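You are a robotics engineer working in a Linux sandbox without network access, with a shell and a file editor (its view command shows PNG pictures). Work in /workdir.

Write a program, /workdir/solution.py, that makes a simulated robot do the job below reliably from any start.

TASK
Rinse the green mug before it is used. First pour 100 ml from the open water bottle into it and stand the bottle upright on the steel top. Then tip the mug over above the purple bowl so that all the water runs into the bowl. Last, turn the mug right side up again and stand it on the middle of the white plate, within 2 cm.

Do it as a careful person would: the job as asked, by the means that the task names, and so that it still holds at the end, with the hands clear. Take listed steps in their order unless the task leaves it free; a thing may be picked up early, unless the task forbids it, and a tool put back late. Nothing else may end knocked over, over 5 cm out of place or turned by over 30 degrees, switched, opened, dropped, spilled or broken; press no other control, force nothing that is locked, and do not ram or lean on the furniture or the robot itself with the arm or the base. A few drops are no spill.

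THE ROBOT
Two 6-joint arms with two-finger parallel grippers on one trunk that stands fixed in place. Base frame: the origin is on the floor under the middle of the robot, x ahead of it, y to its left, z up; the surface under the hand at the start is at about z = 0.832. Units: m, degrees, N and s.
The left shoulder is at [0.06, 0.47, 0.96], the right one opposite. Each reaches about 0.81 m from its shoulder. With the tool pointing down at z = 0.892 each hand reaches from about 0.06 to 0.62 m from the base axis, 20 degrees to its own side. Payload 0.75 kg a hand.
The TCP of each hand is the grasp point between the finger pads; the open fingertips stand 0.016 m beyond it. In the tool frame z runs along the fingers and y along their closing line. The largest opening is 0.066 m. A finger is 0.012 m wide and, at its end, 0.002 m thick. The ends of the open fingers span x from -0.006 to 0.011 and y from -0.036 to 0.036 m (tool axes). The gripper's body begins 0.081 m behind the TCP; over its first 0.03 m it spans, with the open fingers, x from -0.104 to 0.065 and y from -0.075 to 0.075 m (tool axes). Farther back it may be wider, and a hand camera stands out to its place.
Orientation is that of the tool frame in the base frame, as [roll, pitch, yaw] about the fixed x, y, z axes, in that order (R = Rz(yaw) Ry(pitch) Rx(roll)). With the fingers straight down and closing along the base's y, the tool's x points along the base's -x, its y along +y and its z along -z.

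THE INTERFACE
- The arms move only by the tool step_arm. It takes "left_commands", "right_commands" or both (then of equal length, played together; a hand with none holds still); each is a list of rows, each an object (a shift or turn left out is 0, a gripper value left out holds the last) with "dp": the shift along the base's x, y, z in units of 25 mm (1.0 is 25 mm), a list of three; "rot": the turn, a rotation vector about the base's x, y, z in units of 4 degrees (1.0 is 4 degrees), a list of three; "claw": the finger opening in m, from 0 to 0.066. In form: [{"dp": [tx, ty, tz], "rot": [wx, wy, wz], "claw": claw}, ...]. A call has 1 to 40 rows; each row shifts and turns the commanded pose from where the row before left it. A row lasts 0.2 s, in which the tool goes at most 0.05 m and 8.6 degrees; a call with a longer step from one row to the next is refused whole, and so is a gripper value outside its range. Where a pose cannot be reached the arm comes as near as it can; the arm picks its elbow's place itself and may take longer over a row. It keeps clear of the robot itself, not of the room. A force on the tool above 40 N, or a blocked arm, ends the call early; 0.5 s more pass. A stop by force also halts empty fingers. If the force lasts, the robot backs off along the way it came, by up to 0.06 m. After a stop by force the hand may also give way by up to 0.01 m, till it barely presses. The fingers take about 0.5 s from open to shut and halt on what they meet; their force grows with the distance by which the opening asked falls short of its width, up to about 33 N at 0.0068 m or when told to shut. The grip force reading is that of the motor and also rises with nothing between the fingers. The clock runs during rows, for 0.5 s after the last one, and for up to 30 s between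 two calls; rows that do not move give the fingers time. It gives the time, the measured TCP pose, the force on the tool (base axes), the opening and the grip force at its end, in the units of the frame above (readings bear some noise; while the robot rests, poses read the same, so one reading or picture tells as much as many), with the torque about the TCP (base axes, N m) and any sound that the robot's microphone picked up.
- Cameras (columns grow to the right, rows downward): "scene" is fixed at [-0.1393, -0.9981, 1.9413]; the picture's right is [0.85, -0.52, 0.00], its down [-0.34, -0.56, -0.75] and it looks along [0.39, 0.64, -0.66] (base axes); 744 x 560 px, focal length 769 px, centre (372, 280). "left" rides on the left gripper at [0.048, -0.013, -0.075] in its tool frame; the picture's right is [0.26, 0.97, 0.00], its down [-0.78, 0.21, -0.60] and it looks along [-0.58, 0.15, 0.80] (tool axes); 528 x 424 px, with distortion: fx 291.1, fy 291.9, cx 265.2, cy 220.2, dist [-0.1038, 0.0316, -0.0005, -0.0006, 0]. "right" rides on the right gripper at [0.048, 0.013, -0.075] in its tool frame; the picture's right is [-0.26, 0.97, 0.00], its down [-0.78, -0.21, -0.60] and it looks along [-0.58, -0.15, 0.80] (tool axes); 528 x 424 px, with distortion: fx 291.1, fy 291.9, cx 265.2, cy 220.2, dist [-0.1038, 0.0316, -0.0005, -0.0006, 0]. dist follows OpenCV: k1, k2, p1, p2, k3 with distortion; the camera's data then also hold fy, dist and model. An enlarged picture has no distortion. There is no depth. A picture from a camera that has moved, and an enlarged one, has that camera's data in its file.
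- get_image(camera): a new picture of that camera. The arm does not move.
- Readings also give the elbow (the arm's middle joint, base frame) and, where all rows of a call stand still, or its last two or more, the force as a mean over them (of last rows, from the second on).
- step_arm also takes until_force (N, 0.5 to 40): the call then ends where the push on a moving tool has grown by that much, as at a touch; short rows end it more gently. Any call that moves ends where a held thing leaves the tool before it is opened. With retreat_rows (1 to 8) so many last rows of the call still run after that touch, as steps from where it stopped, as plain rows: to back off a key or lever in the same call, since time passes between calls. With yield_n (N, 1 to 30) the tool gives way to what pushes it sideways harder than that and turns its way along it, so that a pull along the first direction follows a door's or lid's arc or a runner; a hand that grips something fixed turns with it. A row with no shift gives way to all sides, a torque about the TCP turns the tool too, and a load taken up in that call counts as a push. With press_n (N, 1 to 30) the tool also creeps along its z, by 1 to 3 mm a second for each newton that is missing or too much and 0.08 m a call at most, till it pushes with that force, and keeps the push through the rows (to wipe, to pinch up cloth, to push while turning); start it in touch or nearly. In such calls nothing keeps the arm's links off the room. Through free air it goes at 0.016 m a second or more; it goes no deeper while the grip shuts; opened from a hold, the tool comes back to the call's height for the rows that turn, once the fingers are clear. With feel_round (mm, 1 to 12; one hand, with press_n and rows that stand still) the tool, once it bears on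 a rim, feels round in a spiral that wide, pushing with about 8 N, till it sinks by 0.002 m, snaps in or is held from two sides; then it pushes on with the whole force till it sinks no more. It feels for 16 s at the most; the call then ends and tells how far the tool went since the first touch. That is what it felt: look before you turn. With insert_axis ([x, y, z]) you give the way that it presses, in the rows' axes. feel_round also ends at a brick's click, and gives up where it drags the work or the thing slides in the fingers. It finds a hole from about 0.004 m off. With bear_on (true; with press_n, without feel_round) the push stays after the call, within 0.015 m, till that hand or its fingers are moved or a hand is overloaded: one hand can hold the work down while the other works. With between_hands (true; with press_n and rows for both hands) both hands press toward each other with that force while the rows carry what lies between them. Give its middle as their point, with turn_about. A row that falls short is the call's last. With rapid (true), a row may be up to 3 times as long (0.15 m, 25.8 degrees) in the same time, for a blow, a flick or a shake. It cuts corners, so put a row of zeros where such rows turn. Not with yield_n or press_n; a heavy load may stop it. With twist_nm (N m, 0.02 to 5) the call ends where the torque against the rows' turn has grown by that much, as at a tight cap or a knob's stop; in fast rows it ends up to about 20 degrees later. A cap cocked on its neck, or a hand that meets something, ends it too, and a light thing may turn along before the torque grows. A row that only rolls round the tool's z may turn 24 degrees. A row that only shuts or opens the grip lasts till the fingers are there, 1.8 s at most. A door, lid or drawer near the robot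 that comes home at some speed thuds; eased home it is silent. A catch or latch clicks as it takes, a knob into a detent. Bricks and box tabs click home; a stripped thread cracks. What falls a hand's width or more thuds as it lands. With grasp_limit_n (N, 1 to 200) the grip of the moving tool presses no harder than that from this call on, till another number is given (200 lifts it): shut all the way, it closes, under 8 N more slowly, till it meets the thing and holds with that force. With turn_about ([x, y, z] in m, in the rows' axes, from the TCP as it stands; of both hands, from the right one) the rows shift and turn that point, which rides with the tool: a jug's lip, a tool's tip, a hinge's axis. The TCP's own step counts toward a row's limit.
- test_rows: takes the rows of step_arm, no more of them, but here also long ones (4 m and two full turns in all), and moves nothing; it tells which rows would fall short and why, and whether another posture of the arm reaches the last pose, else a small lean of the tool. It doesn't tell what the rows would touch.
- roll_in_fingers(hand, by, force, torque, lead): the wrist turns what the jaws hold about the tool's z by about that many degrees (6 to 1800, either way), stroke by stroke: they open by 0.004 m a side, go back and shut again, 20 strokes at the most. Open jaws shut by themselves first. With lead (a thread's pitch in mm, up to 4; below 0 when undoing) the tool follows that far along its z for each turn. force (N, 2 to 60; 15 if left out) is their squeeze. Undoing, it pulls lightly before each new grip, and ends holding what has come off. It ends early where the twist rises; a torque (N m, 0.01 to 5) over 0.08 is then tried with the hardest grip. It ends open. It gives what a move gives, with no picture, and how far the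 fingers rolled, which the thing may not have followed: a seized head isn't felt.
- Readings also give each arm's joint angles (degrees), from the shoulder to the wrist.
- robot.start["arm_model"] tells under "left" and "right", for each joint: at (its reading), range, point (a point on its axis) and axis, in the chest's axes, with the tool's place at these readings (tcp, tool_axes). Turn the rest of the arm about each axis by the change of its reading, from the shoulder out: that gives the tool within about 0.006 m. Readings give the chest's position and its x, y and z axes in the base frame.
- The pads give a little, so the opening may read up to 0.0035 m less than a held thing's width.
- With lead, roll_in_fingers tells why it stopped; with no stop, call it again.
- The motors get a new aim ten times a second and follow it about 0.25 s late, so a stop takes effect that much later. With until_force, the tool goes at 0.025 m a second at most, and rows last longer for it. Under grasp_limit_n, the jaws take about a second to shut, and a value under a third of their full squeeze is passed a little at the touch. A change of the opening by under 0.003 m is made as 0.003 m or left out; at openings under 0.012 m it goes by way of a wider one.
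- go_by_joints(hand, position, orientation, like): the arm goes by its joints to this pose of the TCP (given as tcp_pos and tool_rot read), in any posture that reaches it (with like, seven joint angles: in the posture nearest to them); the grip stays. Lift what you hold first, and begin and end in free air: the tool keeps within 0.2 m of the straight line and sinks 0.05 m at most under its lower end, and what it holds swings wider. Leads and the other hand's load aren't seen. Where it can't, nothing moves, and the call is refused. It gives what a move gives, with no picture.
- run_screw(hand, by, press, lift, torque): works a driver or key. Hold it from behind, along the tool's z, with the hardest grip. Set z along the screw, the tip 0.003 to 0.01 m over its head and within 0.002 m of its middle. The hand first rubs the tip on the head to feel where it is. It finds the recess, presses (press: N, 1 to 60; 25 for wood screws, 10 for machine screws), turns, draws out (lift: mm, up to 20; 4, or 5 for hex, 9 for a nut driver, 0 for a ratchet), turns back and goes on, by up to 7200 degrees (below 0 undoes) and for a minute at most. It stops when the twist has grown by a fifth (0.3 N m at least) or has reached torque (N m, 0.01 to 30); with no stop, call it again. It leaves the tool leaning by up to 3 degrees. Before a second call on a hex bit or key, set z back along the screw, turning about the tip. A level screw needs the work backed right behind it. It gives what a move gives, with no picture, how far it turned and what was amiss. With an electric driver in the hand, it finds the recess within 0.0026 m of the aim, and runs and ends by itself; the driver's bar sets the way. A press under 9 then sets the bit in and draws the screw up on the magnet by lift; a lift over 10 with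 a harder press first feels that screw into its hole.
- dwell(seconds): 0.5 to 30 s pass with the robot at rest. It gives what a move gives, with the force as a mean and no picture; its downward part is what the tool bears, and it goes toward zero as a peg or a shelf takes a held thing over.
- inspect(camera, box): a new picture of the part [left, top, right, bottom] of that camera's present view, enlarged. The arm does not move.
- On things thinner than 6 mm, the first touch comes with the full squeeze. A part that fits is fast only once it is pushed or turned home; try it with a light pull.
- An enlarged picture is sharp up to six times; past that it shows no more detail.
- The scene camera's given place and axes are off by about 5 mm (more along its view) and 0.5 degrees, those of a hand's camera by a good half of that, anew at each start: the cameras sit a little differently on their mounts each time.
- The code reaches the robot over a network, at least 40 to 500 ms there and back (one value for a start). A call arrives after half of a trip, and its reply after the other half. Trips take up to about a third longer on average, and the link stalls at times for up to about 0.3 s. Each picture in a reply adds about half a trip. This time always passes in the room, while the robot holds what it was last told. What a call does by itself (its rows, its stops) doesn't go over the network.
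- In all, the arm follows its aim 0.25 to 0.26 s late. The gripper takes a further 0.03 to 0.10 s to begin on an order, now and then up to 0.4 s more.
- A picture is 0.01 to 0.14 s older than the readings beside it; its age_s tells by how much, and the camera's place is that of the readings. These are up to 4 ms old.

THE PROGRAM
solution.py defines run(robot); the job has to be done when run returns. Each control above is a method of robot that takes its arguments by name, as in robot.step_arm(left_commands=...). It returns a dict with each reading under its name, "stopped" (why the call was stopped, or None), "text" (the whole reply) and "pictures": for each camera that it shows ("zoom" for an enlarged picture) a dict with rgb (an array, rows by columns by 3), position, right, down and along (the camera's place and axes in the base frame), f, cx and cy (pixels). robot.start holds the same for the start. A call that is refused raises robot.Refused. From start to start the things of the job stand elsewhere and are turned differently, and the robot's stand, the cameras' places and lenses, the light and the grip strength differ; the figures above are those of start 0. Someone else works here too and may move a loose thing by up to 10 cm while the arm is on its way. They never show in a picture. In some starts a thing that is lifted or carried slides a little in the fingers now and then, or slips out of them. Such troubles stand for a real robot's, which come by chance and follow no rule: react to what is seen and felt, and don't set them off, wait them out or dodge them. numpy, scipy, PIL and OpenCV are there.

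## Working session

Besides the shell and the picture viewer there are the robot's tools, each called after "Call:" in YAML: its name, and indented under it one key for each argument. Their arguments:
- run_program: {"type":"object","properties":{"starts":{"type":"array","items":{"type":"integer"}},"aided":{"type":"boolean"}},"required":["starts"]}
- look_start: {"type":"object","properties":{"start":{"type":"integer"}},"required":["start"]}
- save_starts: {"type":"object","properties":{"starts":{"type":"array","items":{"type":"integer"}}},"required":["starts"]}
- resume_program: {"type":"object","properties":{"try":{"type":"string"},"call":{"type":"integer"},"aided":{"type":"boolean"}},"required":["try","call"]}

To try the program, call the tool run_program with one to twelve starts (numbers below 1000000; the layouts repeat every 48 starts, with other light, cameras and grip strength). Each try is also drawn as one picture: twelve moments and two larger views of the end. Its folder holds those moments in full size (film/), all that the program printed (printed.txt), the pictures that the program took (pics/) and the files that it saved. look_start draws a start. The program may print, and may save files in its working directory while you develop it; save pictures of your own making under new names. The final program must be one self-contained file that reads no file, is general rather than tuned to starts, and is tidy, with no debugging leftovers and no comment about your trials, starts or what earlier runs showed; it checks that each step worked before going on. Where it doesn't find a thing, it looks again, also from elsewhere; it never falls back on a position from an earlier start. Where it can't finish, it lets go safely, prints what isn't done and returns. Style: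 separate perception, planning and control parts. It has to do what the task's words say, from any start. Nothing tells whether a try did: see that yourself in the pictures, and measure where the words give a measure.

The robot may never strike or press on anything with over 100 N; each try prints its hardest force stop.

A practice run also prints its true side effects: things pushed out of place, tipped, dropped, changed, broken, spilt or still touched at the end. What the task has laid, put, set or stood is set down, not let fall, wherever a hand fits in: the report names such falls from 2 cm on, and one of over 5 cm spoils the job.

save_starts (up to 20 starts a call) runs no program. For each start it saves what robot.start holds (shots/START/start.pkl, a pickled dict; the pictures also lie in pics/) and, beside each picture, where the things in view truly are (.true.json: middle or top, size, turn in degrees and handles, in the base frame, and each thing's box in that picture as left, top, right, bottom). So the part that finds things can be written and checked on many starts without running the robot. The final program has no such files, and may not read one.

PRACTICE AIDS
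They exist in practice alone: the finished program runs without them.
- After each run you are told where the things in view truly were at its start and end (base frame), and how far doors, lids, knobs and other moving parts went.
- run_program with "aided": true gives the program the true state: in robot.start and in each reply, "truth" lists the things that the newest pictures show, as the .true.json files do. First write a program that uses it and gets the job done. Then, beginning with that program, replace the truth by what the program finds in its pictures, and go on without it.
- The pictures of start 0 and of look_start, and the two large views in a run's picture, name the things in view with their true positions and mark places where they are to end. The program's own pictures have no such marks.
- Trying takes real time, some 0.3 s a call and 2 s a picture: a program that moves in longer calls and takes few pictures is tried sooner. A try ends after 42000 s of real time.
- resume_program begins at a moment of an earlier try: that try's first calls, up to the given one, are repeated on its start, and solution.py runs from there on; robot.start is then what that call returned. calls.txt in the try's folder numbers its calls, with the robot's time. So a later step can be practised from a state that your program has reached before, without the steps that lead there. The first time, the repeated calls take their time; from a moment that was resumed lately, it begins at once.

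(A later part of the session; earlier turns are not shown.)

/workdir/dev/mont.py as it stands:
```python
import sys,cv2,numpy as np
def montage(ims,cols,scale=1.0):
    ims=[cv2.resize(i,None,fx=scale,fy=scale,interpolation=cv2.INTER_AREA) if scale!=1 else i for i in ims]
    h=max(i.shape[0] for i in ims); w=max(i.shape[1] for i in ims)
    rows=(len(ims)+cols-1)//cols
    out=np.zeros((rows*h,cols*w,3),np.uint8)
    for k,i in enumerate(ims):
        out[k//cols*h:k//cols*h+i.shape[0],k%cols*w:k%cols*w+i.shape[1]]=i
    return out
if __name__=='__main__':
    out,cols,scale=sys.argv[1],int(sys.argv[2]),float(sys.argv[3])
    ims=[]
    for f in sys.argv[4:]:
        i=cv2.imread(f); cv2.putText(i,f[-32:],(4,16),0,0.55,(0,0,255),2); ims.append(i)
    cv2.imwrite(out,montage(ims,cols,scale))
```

View /workdir/dev/m1.png

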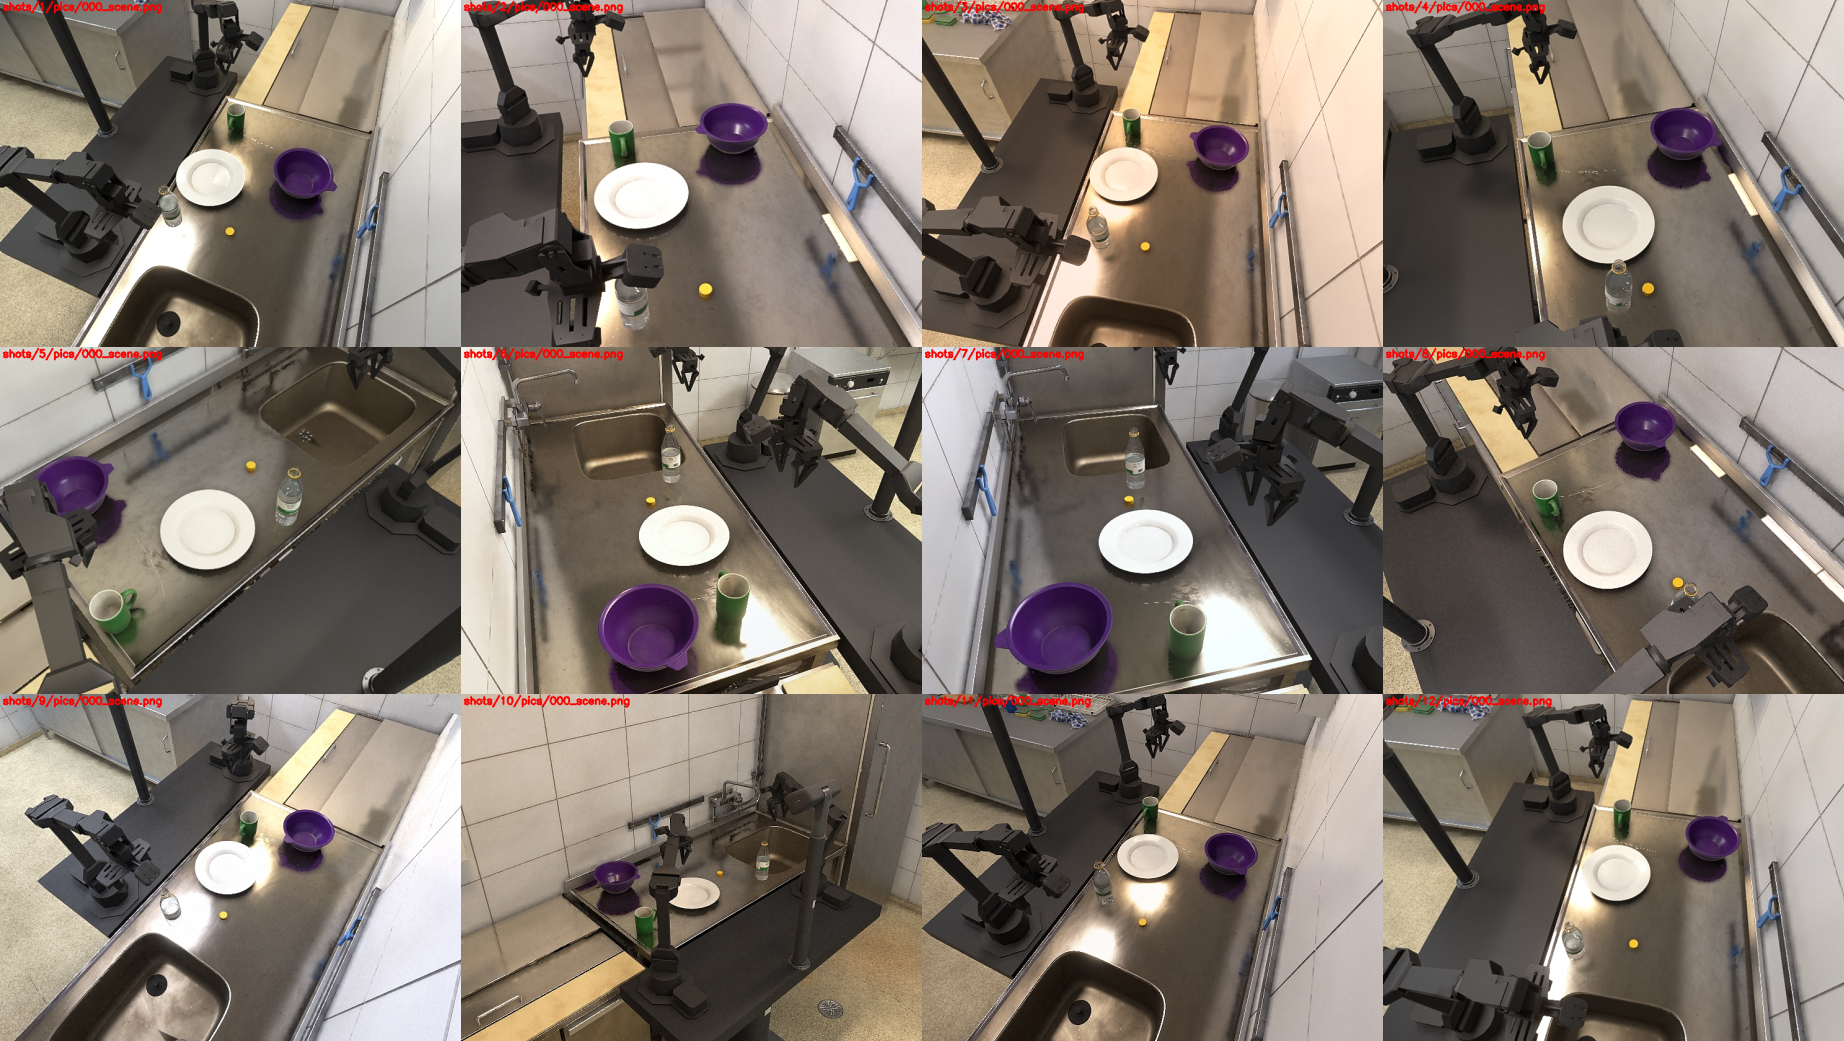

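```bash
cd /workdir; cat > dev/summ.py <<'E'
import json,pickle,sys,os
import numpy as np
names=set()
for s in range(60):
    T={}
    for c in('scene','left','right'):
        for th in json.load(open(f'shots/{s}/pics/000_{c}.true.json'))['things']:
            T[th['name']]=th; names.add((th['name'],str(th.get('size'))))
    d=pickle.load(open(f'shots/{s}/start.pkl','rb'))
    g=lambda n:('%5.2f,%5.2f'%tuple(T[n].get('centre',T[n].get('top'))[:2]) if n in T else '     -     ')
    print('%2d'%s,'bot',g('sparkling water bottle'),'mug',g('mug'),T['mug']['yaw'],T['mug']['foot_top_z'][0],'bowl',g('purple mixing bowl'),'pl',g('dinner plate'),'lid',g('lid'),'top',g('steel draining top'),'R %.2f,%.2f'%tuple(d['right_tcp_pos'][:2]),np.round(d['pictures']['scene']['position'],1),int(d['pictures']['scene']['f']))
for n in sorted(names): print(n)
E
python3 dev/summ.py
```

```text
 0 bot  0.45,-0.43 mug  0.25, 0.10 -90.0 0.832 bowl  0.66, 0.16 pl  0.37,-0.14 lid  0.48,-0.30 top  0.54,-0.06 R 0.27,-0.10 [-0.1 -1.   1.9] 769
 1 bot  0.27,-0.28 mug  0.31, 0.23 -90.0 0.832 bowl  0.67, 0.04 pl  0.33,-0.07 lid  0.48,-0.25 top  0.54,-0.01 R 0.30,-0.47 [ 0.7 -0.7  1.8] 492
 2 bot  0.36,-0.28 mug  0.39, 0.31 -90.0 0.832 bowl  0.74, 0.29 pl  0.42, 0.09 lid  0.53,-0.25 top  0.59,-0.01 R 0.30,-0.47 [ 0.4 -0.8  1.7] 690
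 3 bot  0.33,-0.25 mug  0.32, 0.29 -90.0 0.832 bowl  0.70, 0.20 pl  0.34, 0.04 lid  0.48,-0.25 top  0.54,-0.01 R 0.30,-0.47 [ 0.6 -0.7  1.8] 503
 4 bot  0.39,-0.22 mug  0.27, 0.32 -90.0 0.832 bowl  0.75, 0.27 pl  0.43, 0.02 lid      -      top  0.54, 0.04 R 0.30,-0.47 [ 0.3 -0.6  1.8] 640
 5 bot  0.27,-0.19 mug  0.34, 0.34 -90.0 0.832 bowl  0.72, 0.22 pl  0.39, 0.01 lid  0.48,-0.25 top  0.54,-0.01 R 0.30,-0.47 [-0.1  0.4  1.8] 646
 6 bot  0.37,-0.41 mug  0.40, 0.18 -90.0 0.832 bowl  0.61, 0.24 pl  0.43,-0.09 lid  0.48,-0.30 top  0.54,-0.06 R 0.30,-0.47 [0.7 0.8 1.7] 643
 7 bot  0.44,-0.34 mug  0.45, 0.29 -90.0 0.832 bowl  0.72, 0.26 pl  0.47,-0.03 lid  0.48,-0.25 top  0.54,-0.01 R 0.30,-0.47 [0.6 0.8 1.6] 620
 8 bot  0.42,-0.33 mug  0.29, 0.18 -90.0 0.832 bowl  0.72, 0.27 pl  0.36,-0.05 lid  0.48,-0.25 top  0.54,-0.01 R 0.30,-0.47 [ 0.1 -0.5  1.9] 616
 9 bot  0.34,-0.41 mug  0.33, 0.10 -90.0 0.832 bowl  0.57, 0.20 pl  0.37,-0.11 lid  0.48,-0.30 top  0.54,-0.06 R 0.30,-0.47 [ 0.8 -0.7  1.8] 462
10 bot  0.31,-0.39 mug  0.38, 0.30 -90.0 0.832 bowl  0.73, 0.21 pl  0.43,-0.01 lid  0.48,-0.25 top      -      R 0.30,-0.47 [-1.   1.3  2.2] 769
11 bot  0.30,-0.21 mug  0.24, 0.31 -90.0 0.832 bowl  0.69, 0.16 pl  0.36, 0.06 lid  0.48,-0.25 top  0.54,-0.01 R 0.30,-0.47 [ 0.7 -0.7  1.8] 463
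12 bot  0.29,-0.21 mug  0.34, 0.42 -90.0 0.832 bowl  0.74, 0.34 pl  0.37, 0.13 lid      -      top  0.54, 0.09 R 0.30,-0.47 [ 0.5 -0.6  1.9] 503
13 bot  0.27,-0.18 mug  0.26, 0.25 -90.0 0.832 bowl  0.77, 0.36 pl  0.39, 0.03 lid      -      top  0.54, 0.09 R 0.30,-0.47 [0.8 0.8 1.6] 538
14 bot  0.32,-0.25 mug  0.26, 0.20 -90.0 0.832 bowl  0.74, 0.16 pl  0.41,-0.04 lid  0.48,-0.25 top  0.54,-0.01 R 0.30,-0.47 [ 0.7 -0.8  1.7] 524
15 bot  0.30,-0.32 mug  0.30, 0.23 -90.0 0.832 bowl  0.69, 0.18 pl  0.37, 0.00 lid  0.48,-0.25 top  0.54,-0.01 R 0.30,-0.47 [0.6 0.6 1.8] 608
16 bot  0.29,-0.36 mug  0.27, 0.26 -90.0 0.832 bowl  0.68, 0.13 pl  0.33,-0.03 lid  0.48,-0.25 top      -      R 0.30,-0.47 [-0.2 -1.4  2.1] 769
17 bot  0.35,-0.29 mug  0.28, 0.21 -90.0 0.832 bowl  0.69, 0.24 pl  0.33,-0.07 lid  0.48,-0.25 top  0.54,-0.01 R 0.30,-0.47 [0.2 0.9 1.5] 677
18 bot  0.31,-0.37 mug  0.25, 0.23 -90.0 0.832 bowl  0.70, 0.17 pl  0.32, 0.01 lid  0.48,-0.35 top  0.54,-0.11 R 0.30,-0.47 [0.8 0.4 1.9] 594
19 bot  0.35,-0.32 mug  0.35, 0.23 -90.0 0.832 bowl  0.68, 0.13 pl  0.37,-0.05 lid  0.48,-0.30 top  0.54,-0.06 R 0.30,-0.47 [ 0.1 -1.   1.3] 612
20 bot  0.38,-0.16 mug  0.42, 0.36 -90.0 0.832 bowl  0.74, 0.30 pl  0.43, 0.09 lid      -      top  0.54, 0.09 R 0.30,-0.47 [0.4 0.7 1.8] 495
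21 bot  0.26,-0.26 mug  0.28, 0.26 -90.0 0.832 bowl  0.69, 0.28 pl  0.46,-0.03 lid  0.48,-0.25 top  0.54,-0.01 R 0.30,-0.47 [-1.   1.   1.5] 769
22 bot  0.39,-0.17 mug  0.40, 0.38 -90.0 0.832 bowl  0.76, 0.32 pl  0.42, 0.10 lid      -      top  0.59, 0.04 R 0.30,-0.47 [ 0.7 -0.5  1.9] 441
23 bot  0.36,-0.22 mug  0.32, 0.22 -90.0 0.832 bowl  0.73, 0.17 pl  0.37, 0.01 lid  0.48,-0.25 top  0.54,-0.01 R 0.30,-0.47 [0.6 0.7 1.7] 665
24 bot  0.30,-0.29 mug  0.30, 0.23 -90.0 0.832 bowl  0.75, 0.19 pl  0.40,-0.06 lid  0.48,-0.25 top  0.54,-0.01 R 0.30,-0.47 [ 0.7 -0.7  1.8] 469
25 bot  0.32,-0.26 mug  0.34, 0.31 -90.0 0.832 bowl  0.74, 0.20 pl  0.39, 0.01 lid      -      top  0.54, 0.04 R 0.30,-0.47 [0.6 0.8 1.5] 625
26 bot  0.39,-0.26 mug  0.40, 0.31 -90.0 0.832 bowl  0.75, 0.22 pl  0.43, 0.04 lid      -      top  0.54, 0.09 R 0.30,-0.47 [0.7 0.7 1.8] 622
27 bot  0.33,-0.28 mug  0.34, 0.28 -90.0 0.832 bowl  0.72, 0.17 pl  0.41, 0.00 lid  0.53,-0.30 top  0.59,-0.06 R 0.30,-0.47 [ 0.7 -0.9  1.6] 518
28 bot  0.36,-0.28 mug  0.28, 0.32 -90.0 0.832 bowl  0.65, 0.24 pl  0.32, 0.08 lid  0.48,-0.25 top  0.54,-0.01 R 0.30,-0.47 [ 0.6 -0.8  1.7] 488
29 bot  0.44,-0.31 mug  0.33, 0.27 -90.0 0.832 bowl  0.71, 0.21 pl  0.37,-0.05 lid  0.53,-0.25 top  0.59,-0.01 R 0.30,-0.47 [ 0.8 -0.5  1.9] 433
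30 bot  0.36,-0.15 mug  0.38, 0.37 -90.0 0.832 bowl  0.76, 0.32 pl  0.44, 0.10 lid      -      top  0.54, 0.09 R 0.30,-0.47 [ 0.3 -0.8  2.2] 769
31 bot  0.35,-0.21 mug  0.33, 0.38 -90.0 0.832 bowl  0.56, 0.34 pl  0.39, 0.06 lid      -      top  0.59, 0.04 R 0.30,-0.47 [ 0.7 -0.6  1.8] 437
32 bot  0.34,-0.11 mug  0.35, 0.40 -90.0 0.832 bowl  0.78, 0.33 pl  0.45, 0.07 lid      -      top  0.54, 0.09 R 0.30,-0.47 [-0.9  0.9  1.7] 769
33 bot  0.42,-0.34 mug  0.35, 0.20 -90.0 0.832 bowl  0.74, 0.20 pl  0.45,-0.03 lid  0.53,-0.25 top  0.59,-0.01 R 0.30,-0.47 [ 0.5 -0.7  1.8] 607
34 bot  0.26,-0.24 mug  0.30, 0.21 -90.0 0.832 bowl  0.64, 0.17 pl  0.32,-0.03 lid  0.48,-0.25 top  0.54,-0.01 R 0.30,-0.47 [ 0.7 -0.9  1.5] 511
35 bot  0.46,-0.33 mug  0.42, 0.23 -90.0 0.832 bowl  0.76, 0.26 pl  0.45,-0.03 lid  0.48,-0.25 top  0.54,-0.01 R 0.30,-0.47 [0.5 1.  1.9] 769
36 bot  0.31,-0.33 mug  0.27, 0.24 -90.0 0.832 bowl  0.70, 0.20 pl  0.32,-0.08 lid  0.48,-0.25 top      -      R 0.30,-0.47 [0.  0.7 2.1] 735
37 bot  0.39,-0.39 mug  0.36, 0.26 -90.0 0.832 bowl  0.68, 0.11 pl  0.39,-0.06 lid  0.48,-0.25 top  0.54,-0.01 R 0.30,-0.47 [0.5 0.8 1.6] 603
38 bot  0.29,-0.26 mug  0.38, 0.32 -90.0 0.832 bowl  0.77, 0.31 pl  0.40, 0.07 lid      -      top  0.59, 0.04 R 0.30,-0.47 [0.6 0.9 1.6] 627
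39 bot  0.47,-0.30 mug  0.37, 0.28 -90.0 0.832 bowl  0.72, 0.33 pl  0.42,-0.02 lid      -      top  0.54, 0.04 R 0.30,-0.47 [-0.2  1.3  2. ] 769
40 bot  0.36,-0.35 mug  0.26, 0.22 -90.0 0.832 bowl  0.54, 0.27 pl  0.37,-0.02 lid  0.48,-0.25 top  0.54,-0.01 R 0.30,-0.47 [ 0.8 -0.5  1.9] 449
41 bot  0.39,-0.28 mug  0.30, 0.29 -90.0 0.832 bowl  0.76, 0.25 pl  0.40, 0.04 lid      -      top  0.54, 0.09 R 0.30,-0.47 [ 0.3 -0.8  1.7] 691
42 bot  0.37,-0.23 mug  0.31, 0.18 -90.0 0.832 bowl  0.53, 0.28 pl  0.34,-0.03 lid  0.48,-0.25 top  0.54,-0.01 R 0.30,-0.47 [-0.6  0.9  1.3] 769
43 bot  0.27,-0.21 mug  0.34, 0.30 -90.0 0.832 bowl  0.73, 0.18 pl  0.45, 0.00 lid  0.48,-0.25 top  0.54,-0.01 R 0.30,-0.47 [-0.2  0.4  1.7] 672
44 bot  0.34,-0.15 mug  0.40, 0.29 -90.0 0.832 bowl  0.72, 0.15 pl  0.42, 0.05 lid  0.53,-0.25 top  0.59,-0.01 R 0.30,-0.47 [0.7 0.8 1.6] 661
45 bot  0.43,-0.25 mug  0.27, 0.19 -90.0 0.832 bowl  0.68, 0.09 pl  0.37,-0.02 lid      -      top  0.54,-0.11 R 0.30,-0.47 [ 0.  -0.6  1.9] 588
46 bot  0.30,-0.23 mug  0.37, 0.38 -90.0 0.832 bowl  0.78, 0.34 pl  0.42, 0.07 lid      -      top  0.59, 0.14 R 0.30,-0.47 [0.5 0.8 1.7] 555
47 bot  0.45,-0.29 mug  0.38, 0.14 -90.0 0.832 bowl  0.70, 0.16 pl  0.42,-0.09 lid      -      top  0.59,-0.01 R 0.30,-0.47 [ 0.7 -0.7  1.8] 504
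48 bot  0.45,-0.43 mug  0.25, 0.10 -90.0 0.832 bowl  0.66, 0.16 pl  0.37,-0.14 lid  0.48,-0.30 top  0.54,-0.06 R 0.26,-0.12 [-0.4 -0.8  1.9] 769
49 bot  0.27,-0.28 mug  0.31, 0.23 -90.0 0.832 bowl  0.67, 0.04 pl  0.33,-0.07 lid  0.48,-0.25 top  0.54,-0.01 R 0.30,-0.47 [0.1 1.1 1.8] 769
50 bot  0.36,-0.28 mug  0.39, 0.31 -90.0 0.832 bowl  0.74, 0.29 pl  0.42, 0.09 lid  0.53,-0.25 top  0.59,-0.01 R 0.30,-0.47 [ 0.3 -0.7  1.8] 590
51 bot  0.33,-0.25 mug  0.32, 0.29 -90.0 0.832 bowl  0.70, 0.20 pl  0.34, 0.04 lid  0.48,-0.25 top  0.54,-0.01 R 0.30,-0.47 [ 0.3 -0.6  1.9] 633
52 bot  0.39,-0.22 mug  0.27, 0.32 -90.0 0.832 bowl  0.75, 0.27 pl  0.43, 0.02 lid      -      top  0.54, 0.04 R 0.30,-0.47 [-0.   0.5  1.8] 670
53 bot  0.27,-0.19 mug  0.34, 0.34 -90.0 0.832 bowl  0.72, 0.22 pl  0.39, 0.01 lid  0.48,-0.25 top  0.54,-0.01 R 0.30,-0.47 [-0.1  0.3  1.9] 697
54 bot  0.37,-0.41 mug  0.40, 0.18 -90.0 0.832 bowl  0.61, 0.24 pl  0.43,-0.09 lid  0.48,-0.30 top  0.54,-0.06 R 0.30,-0.47 [ 0.7 -1.   2. ] 671
55 bot  0.44,-0.34 mug  0.45, 0.29 -90.0 0.832 bowl  0.72, 0.26 pl  0.47,-0.03 lid  0.48,-0.25 top  0.54,-0.01 R 0.30,-0.47 [ 0.4 -0.6  1.9] 582
56 bot  0.42,-0.33 mug  0.29, 0.18 -90.0 0.832 bowl  0.72, 0.27 pl  0.36,-0.05 lid  0.48,-0.25 top  0.54,-0.01 R 0.30,-0.47 [ 0.5 -0.8  1.7] 553
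57 bot  0.34,-0.41 mug  0.33, 0.10 -90.0 0.832 bowl  0.57, 0.20 pl  0.37,-0.11 lid  0.48,-0.30 top  0.54,-0.06 R 0.27,-0.11 [ 0.3 -1.   2. ] 769
58 bot  0.31,-0.39 mug  0.38, 0.30 -90.0 0.832 bowl  0.73, 0.21 pl  0.43,-0.01 lid  0.48,-0.25 top  0.54,-0.01 R 0.30,-0.47 [-0.2  0.4  1.6] 581
59 bot  0.30,-0.21 mug  0.24, 0.31 -90.0 0.832 bowl  0.69, 0.16 pl  0.36, 0.06 lid  0.48,-0.25 top  0.54,-0.01 R 0.30,-0.47 [0.7 0.8 1.6] 618
('dinner plate', '[0.27, 0.266, 0.025]')
('lid', '[0.032, 0.032, 0.013]')
('mug', '[0.116, 0.078, 0.095]')
('purple mixing bowl', '[0.24, 0.216, 0.095]')
('sparkling water bottle', '[0.064, 0.064, 0.213]')
('steel draining top', '[0.76, 0.62]')
('tap spout', 'None')
```

```bash
cd /workdir; cat > solution.py <<'E'
import numpy as np, json
def run(robot):
    s=robot.start
    print(s.keys()); print(json.dumps(s.get('truth'),indent=0)[:3000] if s.get('truth') is not None else None)
    print([a for a in dir(robot) if not a.startswith('_')])
    T={t['name']:t for t in s['truth']} if isinstance(s['truth'],list) else None
    sc=s['pictures']['scene']
    def proj(p):
        d=np.array(p)-sc['position']; z=d@sc['along']
        return sc['cx']+sc['f']*d@sc['right']/z, sc['cy']+sc['f']*d@sc['down']/z
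    for n,h in (('sparkling water bottle',62),('mug',45)):
        u,v=proj(T[n]['centre'])
        r=robot.inspect(camera='scene',box=[int(u-h),int(v-h),int(u+h),int(v+h)])
        print(r['text']); print({k:(v if k!='rgb' else v.shape) for k,v in r['pictures']['zoom'].items()})
    r=robot.step_arm(left_commands=[{'dp':[0,0,-1]}]*4)
    print(r['text']); print(r.keys(), r['pictures'].keys())
    r=robot.test_rows(left_commands=[{'dp':[20,0,-1]}])
    print(r)
    r=robot.get_image(camera='left'); print(r['text'], r.keys())
    r=robot.dwell(seconds=1); print(r['text'])
E
```

```text
(no output)
```

Call:
run_program:
  starts: [7]
  aided: true

```text
start 7: the program ran to its end; ended at 4 s after 6 calls; force stops 0; side effects: none; picture: runs/005_start7/film.png
truly, at the start (base frame, m): sparkling water bottle middle [0.439, -0.342, 0.938], turned 85.0 degrees; mug middle [0.449, 0.295, 0.879], turned -90.0 degrees; steel draining top top [0.54, -0.01, 0.832], turned -90.0 degrees; purple mixing bowl middle [0.723, 0.259, 0.879], turned 9.0 degrees; dinner plate middle [0.468, -0.03, 0.844], turned -90.0 degrees; lid middle [0.48, -0.25, 0.838], turned -90.0 degrees
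truly, at the end (base frame, m): sparkling water bottle middle [0.439, -0.342, 0.938], turned 85.0 degrees; mug middle [0.449, 0.295, 0.879], turned -90.0 degrees; steel draining top top [0.54, -0.01, 0.832], turned -90.0 degrees; purple mixing bowl middle [0.723, 0.259, 0.879], turned 9.0 degrees; dinner plate middle [0.468, -0.03, 0.844], turned -90.0 degrees; lid middle [0.48, -0.25, 0.838], turned -90.0 degrees
0], [0.0, 0.0, 1.0]]
dict_keys(['stopped', 'text', 'time_s', 'left_tcp_pos', 'left_tool_rot', 'left_ft_force', 'left_ft_torque', 'left_width', 'left_grip_force', 'left_joint angles', 'left_elbow', 'right_tcp_pos', 'right_tool_rot', 'right_ft_force', 'right_ft_torque', 'right_width', 'right_grip_force', 'right_joint angles', 'right_elbow', "left joints allow a turn about the tool's z of", 'chest position', 'chest axes', 'truth', 'pictures']) dict_keys([])
{'stopped': None, 'text': 'left hand would fall short: row 1 (row 1: the arm is stretched; short by 0.26 m and 0.0 degrees; no clear posture reaches the last pose from here)', 'left hand would fall short': 'row 1 (row 1: the arm is stretched; short by 0.26 m and 0.0 degrees; no clear posture reaches the last pose from here)', 'truth': [{'name': 'sparkling water bottle', 'centre': [0.439, -0.342, 0.938], 'size': [0.064, 0.064, 0.213], 'yaw': 85.0, 'tilt': 0, 'foot_top_z': [0.832, 1.045]}, {'name': 'mug', 'centre': [0.449, 0.295, 0.879], 'size': [0.116, 0.078, 0.095], 'yaw': -90.0, 'tilt': 0, 'foot_top_z': [0.832, 0.927], 'handles': [[0.449, 0.241, 0.887]]}, {'name': 'steel draining top', 'top': [0.54, -0.01, 0.832], 'size': [0.76, 0.62], 'yaw': -90.0}, {'name': 'purple mixing bowl', 'centre': [0.723, 0.259, 0.879], 'size': [0.24, 0.216, 0.095], 'yaw': 9.0, 'tilt': 0, 'foot_top_z': [0.832, 0.927]}, {'name': 'dinner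 plate', 'centre': [0.468, -0.03, 0.844], 'size': [0.27, 0.266, 0.025], 'yaw': -90.0, 'tilt': 0, 'foot_top_z': [0.832, 0.857]}, {'name': 'lid', 'centre': [0.48, -0.25, 0.838], 'size': [0.032, 0.032, 0.013], 'yaw': -90.0, 'tilt': 0, 'foot_top_z': [0.832, 0.845]}], 'pictures': {}}
taken dict_keys(['stopped', 'text', 'taken', 'truth', 'pictures'])
time_s: 3.7
left_tcp_pos: [0.3146, 0.2771, 1.0676]
left_tool_rot: [179.2, -1.0, 180.0]
left_ft_force: [11.5, -10.0, 6.3]
left_mean force: [11.83, -9.38, 6.4]
left_ft_torque: [0.27, 0.18, 0.0]
left_width: 0.0659
left_grip_force: 0.0
left_joint angles: [37.2, -6.7, 0.0, 96.3, 0.0, 91.8, 37.1]
left_elbow: [0.079, 0.4552, 1.265]
right_tcp_pos: [0.3003, -0.4707, 1.1574]
right_tool_rot: [-179.8, -0.4, -180.0]
right_ft_force: [-1.4, -0.4, -2.1]
right_mean force: [-0.92, -1.16, -2.39]
right_ft_torque: [0.09, -0.33, 0.07]
right_width: 0.0659
right_grip_force: 0.0
right_joint angles: [0.0, -19.3, 0.0, 91.0, -0.2, 108.8, -0.1]
right_elbow: [0.0169, -0.4699, 1.263]
chest position: [0.0001, -0.0001, 0.9601]
chest axes: [[1.0, 0.0, 0.0], [0.0, 1.0, 0.0], [0.0, 0.0, 1.0]]
```

```bash
cd /workdir; ls -R runs/005_start7; cat runs/005_start7/calls.txt; grep -v '^[ \[\]"{}0-9.,-]' runs/005_start7/printed.txt | cut -c1-600 | tail -50 | head -36;  python3 dev/mont.py dev/m1.png 2 1 runs/005_start7/pics/*zoom*.png
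```

```text
runs/005_start7:
calls.txt
film
film.png
pics
printed.txt
solution.py

runs/005_start7/film:
00_0s.png
01_0s.png
02_0s.png
03_0s.png
04_0s.png
05_0s.png
06_4s.png
07_4s.png
08_4s.png
09_4s.png
10_4s.png
11_4s.png

runs/005_start7/pics:
000_left.json
000_left.png
000_right.json
000_right.png
000_scene.json
000_scene.png
001_zoom.json
001_zoom.png
002_zoom.json
002_zoom.png
005_left.json
005_left.png
1 0.1 s inspect
2 0.3 s inspect
3 1.8 s step_arm
4 1.9 s test_rows
5 2.0 s get_image
6 3.7 s dwell
]
['Refused', 'start']
4.52 times; it has an f, cx and cy of its own
{'position': array([0.6228, 0.7789, 1.6   ]), 'right': array([-0.9758,  0.2185,  0.    ]), 'down': array([ 0.1398,  0.6246, -0.7683]), 'along': array([-0.1679, -0.7498, -0.64  ]), 'f': 2804.1, 'cx': 516.5, 'cy': 754.2, 'age_s': 0.096, 'rgb': (560, 744, 3)}
6.22 times; it has an f, cx and cy of its own
{'position': array([0.6228, 0.7789, 1.6   ]), 'right': array([-0.9758,  0.2185,  0.    ]), 'down': array([ 0.1398,  0.6246, -0.7683]), 'along': array([-0.1679, -0.7498, -0.64  ]), 'f': 3863.4, 'cx': 85.8, 'cy': -746.7, 'age_s': 0.086, 'rgb': (560, 744, 3)}
time_s: 1.8
left_tcp_pos: [0.3146, 0.2771, 1.0681]
left_tool_rot: [179.1, -1.1, -180.0]
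left_ft_force: [12.4, -9.5, 6.5]
left_ft_torque: [0.21, 0.19, -0.02]
left_width: 0.0659
left_grip_force: 0.1
left_joint angles: [37.2, -6.7, 0.0, 96.1, 0.0, 92.0, 37.1]
left_elbow: [0.079, 0.4552, 1.265]
right_tcp_pos: [0.3003, -0.4707, 1.1574]
right_tool_rot: [-179.8, -0.4, -180.0]
right_ft_force: [-1.3, -1.0, -2.7]
right_ft_torque: [0.1, -0.34, 0.05]
right_width: 0.0659
right_grip_force: 0.1
right_joint angles: [0.0, -19.3, 0.0, 91.0, -0.2, 108.8, -0.1]
right_elbow: [0.0169, -0.4699, 1.263]
left joints allow a turn about the tool's z of: [210.0, -130.0]
chest position: [0.0001, -0.0001, 0.9601]
chest axes: [[1.0, 0.0, 0.0], [0.0, 1.0, 0.0], [0.0, 0.0, 1.0]]
dict_keys(['stopped', 'text', 'time_s', 'left_tcp_pos', 'left_tool_rot', 'left_ft_force', 'left_ft_torque', 'left_width', 'left_grip_force', 'left_joint angles', 'left_elbow', 'right_tcp_pos', 'right_tool_rot', 'right_ft_force', 'right_ft_torque', 'right_width', 'right_grip_force', 'right_joint angles', 'right_elbow', "left joints allow a turn about the tool's z of", 'chest position', 'chest axes', 'truth', 'pictures']) dict_keys([])
{'stopped': None, 'text': 'left hand would fall short: row 1 (row 1: the arm is stretched; short by 0.26 m and 0.0 degrees; no clear posture reaches the last pose from here)', 'left hand would fall short': 'row 1 (row 1: the arm is stretched; short by 0.26 m and 0.0 degrees; no clear posture reaches the last pose from here)', 'truth': [{'name': 'sparkling water bottle', 'centre': [0.439, -0.342, 0.938], 'size': [0.064, 0.064, 0.213], 'yaw': 85.0, 'tilt': 0, 'foot_top_z': [0.832, 1.045]}, {'name': 'mug', 'centre': [0.449, 0.295, 0.879], 'size': [0.116, 0.078, 0.095], 'yaw': -90.0, 'tilt': 0, 'f
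taken dict_keys(['stopped', 'text', 'taken', 'truth', 'pictures'])
time_s: 3.7
left_tcp_pos: [0.3146, 0.2771, 1.0676]
left_tool_rot: [179.2, -1.0, 180.0]
left_ft_force: [11.5, -10.0, 6.3]
left_mean force: [11.83, -9.38, 6.4]
left_ft_torque: [0.27, 0.18, 0.0]
left_width: 0.0659
```

View /workdir/dev/m1.png

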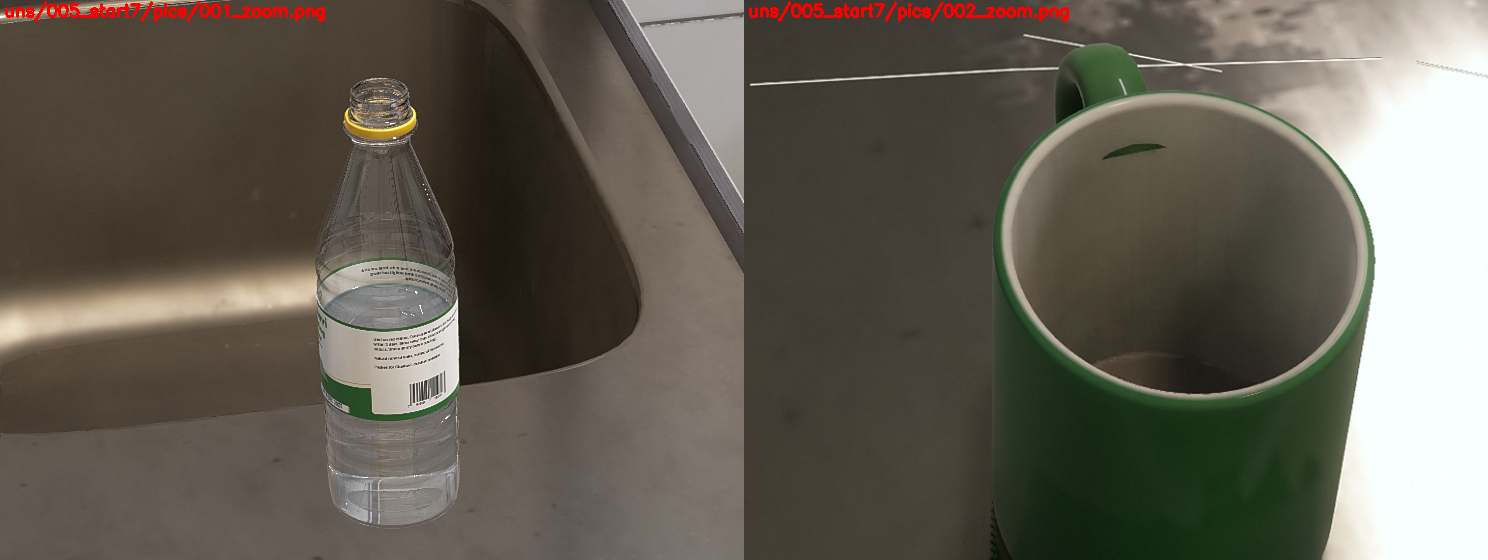

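```bash
cd /workdir; cat > dev/lib0.py <<'E'
import numpy as np, cv2, pickle
from scipy.spatial.transform import Rotation as Rot
np.set_printoptions(precision=4,suppress=True,linewidth=200)
SIGN={'left':-1.0,'right':1.0}
SHOULDER={'left':np.array([0.06,0.47,0.96]),'right':np.array([0.06,-0.47,0.96])}
L1,L2,L3,OFF=0.3059,0.300,0.1997,11.31
LO=np.array([-175,-104,2,-175,-105,-175.]);HI=np.array([175,70,178,175,126,175.])
def rot(axis,deg): 
    a=np.array(axis,float); return Rot.from_rotvec(a/np.linalg.norm(a)*np.radians(deg)).as_matrix()
def rz(d): return rot([0,0,1],d)
def ry(d): return rot([0,1,0],d)
def fk(side,q):
    s=SIGN[side]; B=rz(s*q[0]); F=B@ry(q[1]+q[2])
    W=SHOULDER[side]+B@ry(q[1]+OFF)@[0,0,L1]+F@[0,0,L2]
    R=F@rz(s*q[3])@ry(q[4])@rz(s*q[5])
    return R,W+L3*R[:,2]
def ik(side,R,p):
    s=SIGN[side]; w=p-L3*R[:,2]-SHOULDER[side]; d=np.linalg.norm(w)
    if d>L1+L2-1e-4 or d<0.05: return []
    az=np.degrees(np.arctan2(w[1],w[0])); el=np.degrees(np.arctan2(np.hypot(w[0],w[1]),w[2]))
    a=np.degrees(np.arccos((L1**2+d*d-L2**2)/(2*L1*d))); b=180-np.degrees(np.arccos((L1**2+L2**2-d*d)/(2*L1*L2)))
    q2=el-a-OFF; q3=b+OFF
    M=(rz(az)@ry(q2+q3)).T@R; out=[]
    for sg in(1,-1):
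        q5=sg*np.degrees(np.arccos(np.clip(M[2,2],-1,1)))
        q4=np.degrees(np.arctan2(sg*M[1,2],sg*M[0,2])); q6=np.degrees(np.arctan2(sg*M[2,1],-sg*M[2,0]))
        out.append(np.array([s*az,q2,q3,s*q4,q5,s*q6]))
    return out
def aim(az,pitch,cam_up=False):
    R=rz(az)@ry(90+pitch)
    return R@rz(180) if cam_up else R
def pose_of(r,side):
    return Rot.from_euler('xyz',r[side+'_tool_rot'],degrees=True).as_matrix(),np.array(r[side+'_tcp_pos'])
def joints_of(r,side):
    q=r[side+'_joint angles']; return np.array(q[:2]+q[3:])
def rv(R): return np.degrees(Rot.from_matrix(R).as_rotvec())
def truth(r): return {t['name'].split()[-1]:t for t in r['truth']}
class Arm:
    def __init__(s,robot,side):
        s.robot=robot;s.side=side;s.r=robot.start;s.R,s.p=pose_of(s.r,side)
    def rows(s,poses,claw=None):
        rows=[];R,p=s.R,s.p
        for R2,p2 in poses:
            row={'dp':list(map(float,(p2-p)/0.025)),'rot':list(map(float,rv(R2@R.T)/4))}
            if claw is not None: row['claw']=claw
            rows.append(row);R,p=R2,p2
        return rows
    def play(s,poses,claw=None,**kw):
        for i in range(0,len(poses),40):
            c=poses[i:i+40]
            s.r=s.robot.step_arm(**{s.side+'_commands':s.rows(c,claw)},**kw); s.R,s.p=c[-1]
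            if s.r['stopped']: print('STOP',s.r['stopped']); break
        return s.r
    def line(s,R,p,v=0.02,w=6,claw=None,**kw):
        p=np.array(p,float); d=rv(R@s.R.T); n=int(max(1,np.ceil(np.linalg.norm(p-s.p)/v),np.ceil(np.linalg.norm(d)/w)))
        return s.play([(Rot.from_rotvec(np.radians(d)*k/n).as_matrix()@s.R,s.p+(p-s.p)*k/n) for k in range(1,n+1)],claw,**kw)
    def joint_move(s,q,**kw):
        q0=joints_of(s.r,s.side); n=2
        while True:
            P=[fk(s.side,q0+(q-q0)*k/n) for k in range(0,n+1)]
            if all(np.linalg.norm(a[1]-b[1])<0.03 and np.linalg.norm(rv(a[0]@b[0].T))<7 for a,b in zip(P,P[1:])): break
            n+=1
        return s.play(P,**kw)
    def show(s,tag=''):
        R,p=pose_of(s.r,s.side)
        print(tag,s.side,'t',s.r['time_s'],'p',p,'err mm',np.round((p-s.p)*1e3,1),'deg',np.round(rv(R@s.R.T),1),'q',joints_of(s.r,s.side),'F',s.r[s.side+'_ft_force'],'T',s.r[s.side+'_ft_torque'],'w',s.r[s.side+'_width'],s.r[s.side+'_grip_force'])
def best(side,R,p,near):
    c=[q for q in ik(side,R,np.array(p)) if (q>LO).all() and (q<HI).all()]
    return min(c,key=lambda q:np.abs(q-near).sum()) if c else None
def project(cam,P):
    d=np.atleast_2d(P)-cam['position']; z=d@cam['along']; x=d@cam['right']/z; y=d@cam['down']/z
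    if 'dist' in cam:
        k1,k2,p1,p2,k3=cam['dist']; r2=x*x+y*y; g=1+k1*r2+k2*r2*r2+k3*r2**3
        x,y=x*g+2*p1*x*y+p2*(r2+2*x*x),y*g+p1*(r2+2*y*y)+2*p2*x*y
    return np.stack([cam['cx']+cam['f']*x,cam['cy']+cam.get('fy',cam['f'])*y],1)
def zoom_at(robot,cam,name,P,h):
    u,v=project(cam,P)[0]; H,W=cam['rgb'].shape[:2]
    return robot.inspect(camera=name,box=[int(max(0,u-h)),int(max(0,v-h)),int(min(W,u+h)),int(min(H,v+h))])['pictures']['zoom']
E
cat > dev/e1.py <<'E'
def run(robot):
    T=truth(robot.start); Rr=Arm(robot,'right'); Ll=Arm(robot,'left')
    for a in (Rr,Ll):
        R,p=fk(a.side,joints_of(robot.start,a.side)); print(p-a.p,rv(R@a.R.T))
    b=np.array(T['bottle']['centre']); m=np.array(T['mug']['centre'])
    A=80; R=aim(A,0); d=R[:,2]
    p=np.array([b[0],b[1],1.08])-0.13*d
    print(ik('right',R,p)); Rr.joint_move(best('right',R,p,joints_of(Rr.r,'right'))); Rr.show()
    for k in range(3):
        Rr.line(R,p); Rr.show('still')
    for k in range(6):
        Rr.line(R,Rr.p+[0.001,0,0]); Rr.show('1mm')
    R=aim(A,15); p=np.array([b[0],b[1],0.99])-0.13*d; Rr.line(R,p); Rr.show(); robot.get_image(camera='right')
    R=aim(A,28); p=np.array([b[0],b[1],0.96])-0.13*d; Rr.line(R,p); Rr.show(); c=robot.get_image(camera='right')['pictures']['right']
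    zoom_at(robot,c,'right',b+[0,0,0.06],75);zoom_at(robot,c,'right',b+[0,0,-0.0],75);zoom_at(robot,c,'right',b+[0,0,-0.06],75)
    R=aim(A,0); p=np.array([b[0],b[1],1.0])-0.08*d; Rr.line(R,p); Rr.show(); robot.get_image(camera='right')
    R=aim(A,0); p=np.array([b[0],b[1],1.0])-0.0*d; Rr.line(R,p); Rr.show(); robot.get_image(camera='right')
    sc=robot.start['pictures']['scene']; zoom_at(robot,sc,'scene',p-0.06*d,70)
    A=-60; R=aim(A,45,True); side=np.array([-np.sin(np.radians(A)),np.cos(np.radians(A)),0])
    p=np.array([m[0],m[1],1.0])-0.037*side
    print(ik('left',R,p)); Ll.joint_move(best('left',R,p,joints_of(Ll.r,'left'))); Ll.show()
    robot.get_image(camera='left'); zoom_at(robot,sc,'scene',p+[0,0,0.02],110)
    p[2]=0.95; Ll.line(R,p); Ll.show(); robot.get_image(camera='left');zoom_at(robot,sc,'scene',p+[0,0,0.02],110)
E
cat dev/lib0.py dev/e1.py > solution.py
```

```text
(no output)
```

Call:
run_program:
  starts: [7]
  aided: true

```text
start 7: the program ran to its end; ended at 27 s after 28 calls; force stops 0; side effects: none; picture: runs/006_start7/film.png
truly, at the start (base frame, m): sparkling water bottle middle [0.439, -0.342, 0.938], turned 85.0 degrees; mug middle [0.449, 0.295, 0.879], turned -90.0 degrees; steel draining top top [0.54, -0.01, 0.832], turned -90.0 degrees; purple mixing bowl middle [0.723, 0.259, 0.879], turned 9.0 degrees; dinner plate middle [0.468, -0.03, 0.844], turned -90.0 degrees; lid middle [0.48, -0.25, 0.838], turned -90.0 degrees
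truly, at the end (base frame, m): sparkling water bottle middle [0.439, -0.342, 0.938], turned 85.0 degrees; mug middle [0.449, 0.295, 0.879], turned -90.0 degrees; steel draining top top [0.54, -0.01, 0.832], turned -90.0 degrees; purple mixing bowl middle [0.723, 0.259, 0.879], turned 9.0 degrees; dinner plate middle [0.468, -0.03, 0.844], turned -90.0 degrees; lid middle [0.48, -0.25, 0.838], turned -90.0 degrees; saucepan lid middle [0.265, 0.308, 0.548], turned 92.0 degrees; tap spout middle [0.733, -0.669, 1.132], turned to 0.0 degrees (shut 0.0, open -50.0)
truly, parts that move: tap spout turns from 0 (shut) to -50 (open) degrees: 0 at the start, 0 to 0 on the way, 0 at the end; tap lever turns from 0 (shut) to 36 (open) degrees: -0 at the start, -0 to -0 on the way, -0 at the end
 err mm [-1.4  1.5  2.4] deg [0.2 0.3 0.3] q [ -31.3   12.2  109.8   78.3  108.3 -123.5] F [1.9, -1.2, 5.5] T [0.13, 0.06, 0.41] w 0.0659 0.0
1mm right t 8.6 p [ 0.4157 -0.4686  1.0814] err mm [-1.7  1.4  1.4] deg [0.3 0.5 0.1] q [ -31.3   12.3  109.8   78.4  108.2 -123.5] F [-3.1, 1.1, 4.4] T [0.0, 0.09, 0.18] w 0.0659 0.1
1mm right t 9.4 p [ 0.4164 -0.4689  1.0796] err mm [-2.   1.1 -0.4] deg [0.5 0.7 0.1] q [ -31.3   12.7  109.8   78.4  108.2 -123.6] F [-9.8, 5.7, 0.5] T [-0.21, 0.1, -0.07] w 0.0659 0.1
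1mm right t 10.3 p [ 0.4168 -0.4686  1.0794] err mm [-2.6  1.4 -0.6] deg [0.6 0.7 0.3] q [ -31.2   12.8  109.8   78.4  108.2 -123.6] F [-11.8, 5.5, 0.6] T [-0.11, 0.06, 0.11] w 0.0659 0.1
1mm right t 11.1 p [ 0.4172 -0.469   1.0788] err mm [-3.2  1.  -1.2] deg [0.6 0.8 0.2] q [ -31.2   13.   109.7   78.4  108.2 -123.6] F [-14.4, 7.4, 0.3] T [-0.12, 0.08, 0.09] w 0.0659 0.1
1mm right t 11.9 p [ 0.4175 -0.4684  1.0785] err mm [-3.9  1.6 -1.5] deg [0.7 0.8 0.3] q [ -31.1   13.1  109.7   78.5  108.2 -123.6] F [-13.8, 6.5, -0.3] T [0.01, 0.06, 0.3] w 0.0659 0.0
1mm right t 12.8 p [ 0.4186 -0.4688  1.0786] err mm [-3.8  1.2 -1.4] deg [0.7 0.7 0.3] q [ -31.1   13.2  109.4   78.5  108.2 -123.6] F [-14.2, 7.0, -0.2] T [-0.04, 0.02, 0.21] w 0.0659 0.0
 right t 14.4 p [ 0.4163 -0.4722  0.9944] err mm [-0.1 -2.2  4.4] deg [0.8 0.1 0.2] q [ -30.8   16.5  112.2   65.7   96.8 -132.6] F [2.3, -3.0, 6.2] T [0.39, -0.02, 0.2] w 0.0659 0.0
 right t 15.8 p [ 0.4156 -0.4706  0.9532] err mm [-0.8 -0.6 -6.8] deg [1.5 1.6 0.1] q [ -28.3   15.9  113.1   57.5   86.9 -130.8] F [14.2, -7.4, -4.6] T [0.34, 0.01, 0.15] w 0.0659 0.0
 right t 18.1 p [ 0.4258 -0.4222  0.9997] err mm [ 0.7 -1.4 -0.3] deg [-0.5  0.2  0.2] q [ -24.2   20.2  116.9   79.    99.4 -138. ] F [3.3, -2.0, 5.2] T [-0.41, 0.14, -0.22] w 0.0659 0.1
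 right t 19.7 p [ 0.4397 -0.3445  0.9934] err mm [ 0.7 -2.5 -6.6] deg [0.6 1.1 0.5] q [ -11.6   20.3  119.4   88.6   91.7 -138.5] F [8.5, -3.1, -3.7] T [0.16, -0.05, 0.38] w 0.0659 0.0
[array([ 13.9649,  -7.2124, 121.6077,  49.077 ,  42.344 , 103.304 ]), array([  13.9649,   -7.2124,  121.6077, -130.923 ,  -42.344 ,  -76.696 ])]
 left t 25.4 p [0.4158 0.2763 0.9932] err mm [-1.2 -0.2 -6.8] deg [1.5 1.7 0.1] q [ 14.6  -6.3 121.   46.2  42.7 106.3] F [15.3, -5.1, -0.4] T [0.09, 0.17, -0.19] w 0.0659 0.0
 left t 27.0 p [0.4144 0.2768 0.9553] err mm [-2.6  0.3  5.3] deg [0.8 0.  0.2] q [ 14.5  -3.3 126.6  56.6  36.3  93.2] F [1.8, -0.3, 6.2] T [-0.02, 0.22, -0.3] w 0.0659 0.2
```

```bash
cd /workdir; head -8 runs/006_start7/printed.txt; ls runs/006_start7/pics/*.png;  python3 dev/mont.py dev/m1.png 3 1 $(ls runs/006_start7/pics/*.png | grep -v 000_ | head -7)
```

```text
[ 0.0003 -0.      0.    ] [ 0.006   0.1001 -0.0323]
[ 0.0006 -0.0004 -0.    ] [-0.0381  0.0785  0.0018]
[array([ -31.4383,   12.461 ,  109.7584,   78.1756,  108.012 , -124.1   ]), array([ -31.4383,   12.461 ,  109.7584, -101.8244, -108.012 ,   55.9   ])]
 right t 5.2 p [ 0.4147 -0.4682  1.0823] err mm [-1.7  1.8  2.3] deg [0.1 0.4 0.5] q [ -31.3   12.1  109.7   78.1  108.3 -123.4] F [2.2, -1.1, 5.8] T [0.11, 0.06, 0.4] w 0.0659 0.0
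still right t 6.0 p [ 0.415  -0.4685  1.0824] err mm [-1.4  1.5  2.4] deg [0.2 0.3 0.3] q [ -31.3   12.2  109.8   78.3  108.3 -123.5] F [2.7, -2.9, 5.9] T [0.1, 0.09, 0.44] w 0.0659 0.2
still right t 6.9 p [ 0.415  -0.4685  1.0824] err mm [-1.4  1.5  2.4] deg [0.2 0.3 0.3] q [ -31.3   12.2  109.8   78.3  108.3 -123.5] F [2.5, -2.6, 5.2] T [0.14, 0.04, 0.46] w 0.0659 0.0
still right t 7.7 p [ 0.415  -0.4685  1.0824] err mm [-1.4  1.5  2.4] deg [0.2 0.3 0.3] q [ -31.3   12.2  109.8   78.3  108.3 -123.5] F [1.9, -1.2, 5.5] T [0.13, 0.06, 0.41] w 0.0659 0.0
1mm right t 8.6 p [ 0.4157 -0.4686  1.0814] err mm [-1.7  1.4  1.4] deg [0.3 0.5 0.1] q [ -31.3   12.3  109.8   78.4  108.2 -123.5] F [-3.1, 1.1, 4.4] T [0.0, 0.09, 0.18] w 0.0659 0.1
runs/006_start7/pics/000_left.png
runs/006_start7/pics/000_right.png
runs/006_start7/pics/000_scene.png
runs/006_start7/pics/014_right.png
runs/006_start7/pics/017_right.png
runs/006_start7/pics/018_zoom.png
runs/006_start7/pics/019_zoom.png
runs/006_start7/pics/020_zoom.png
runs/006_start7/pics/022_right.png
runs/006_start7/pics/024_right.png
runs/006_start7/pics/025_zoom.png
runs/006_start7/pics/028_left.png
runs/006_start7/pics/029_zoom.png
runs/006_start7/pics/031_left.png
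runs/006_start7/pics/032_zoom.png
```

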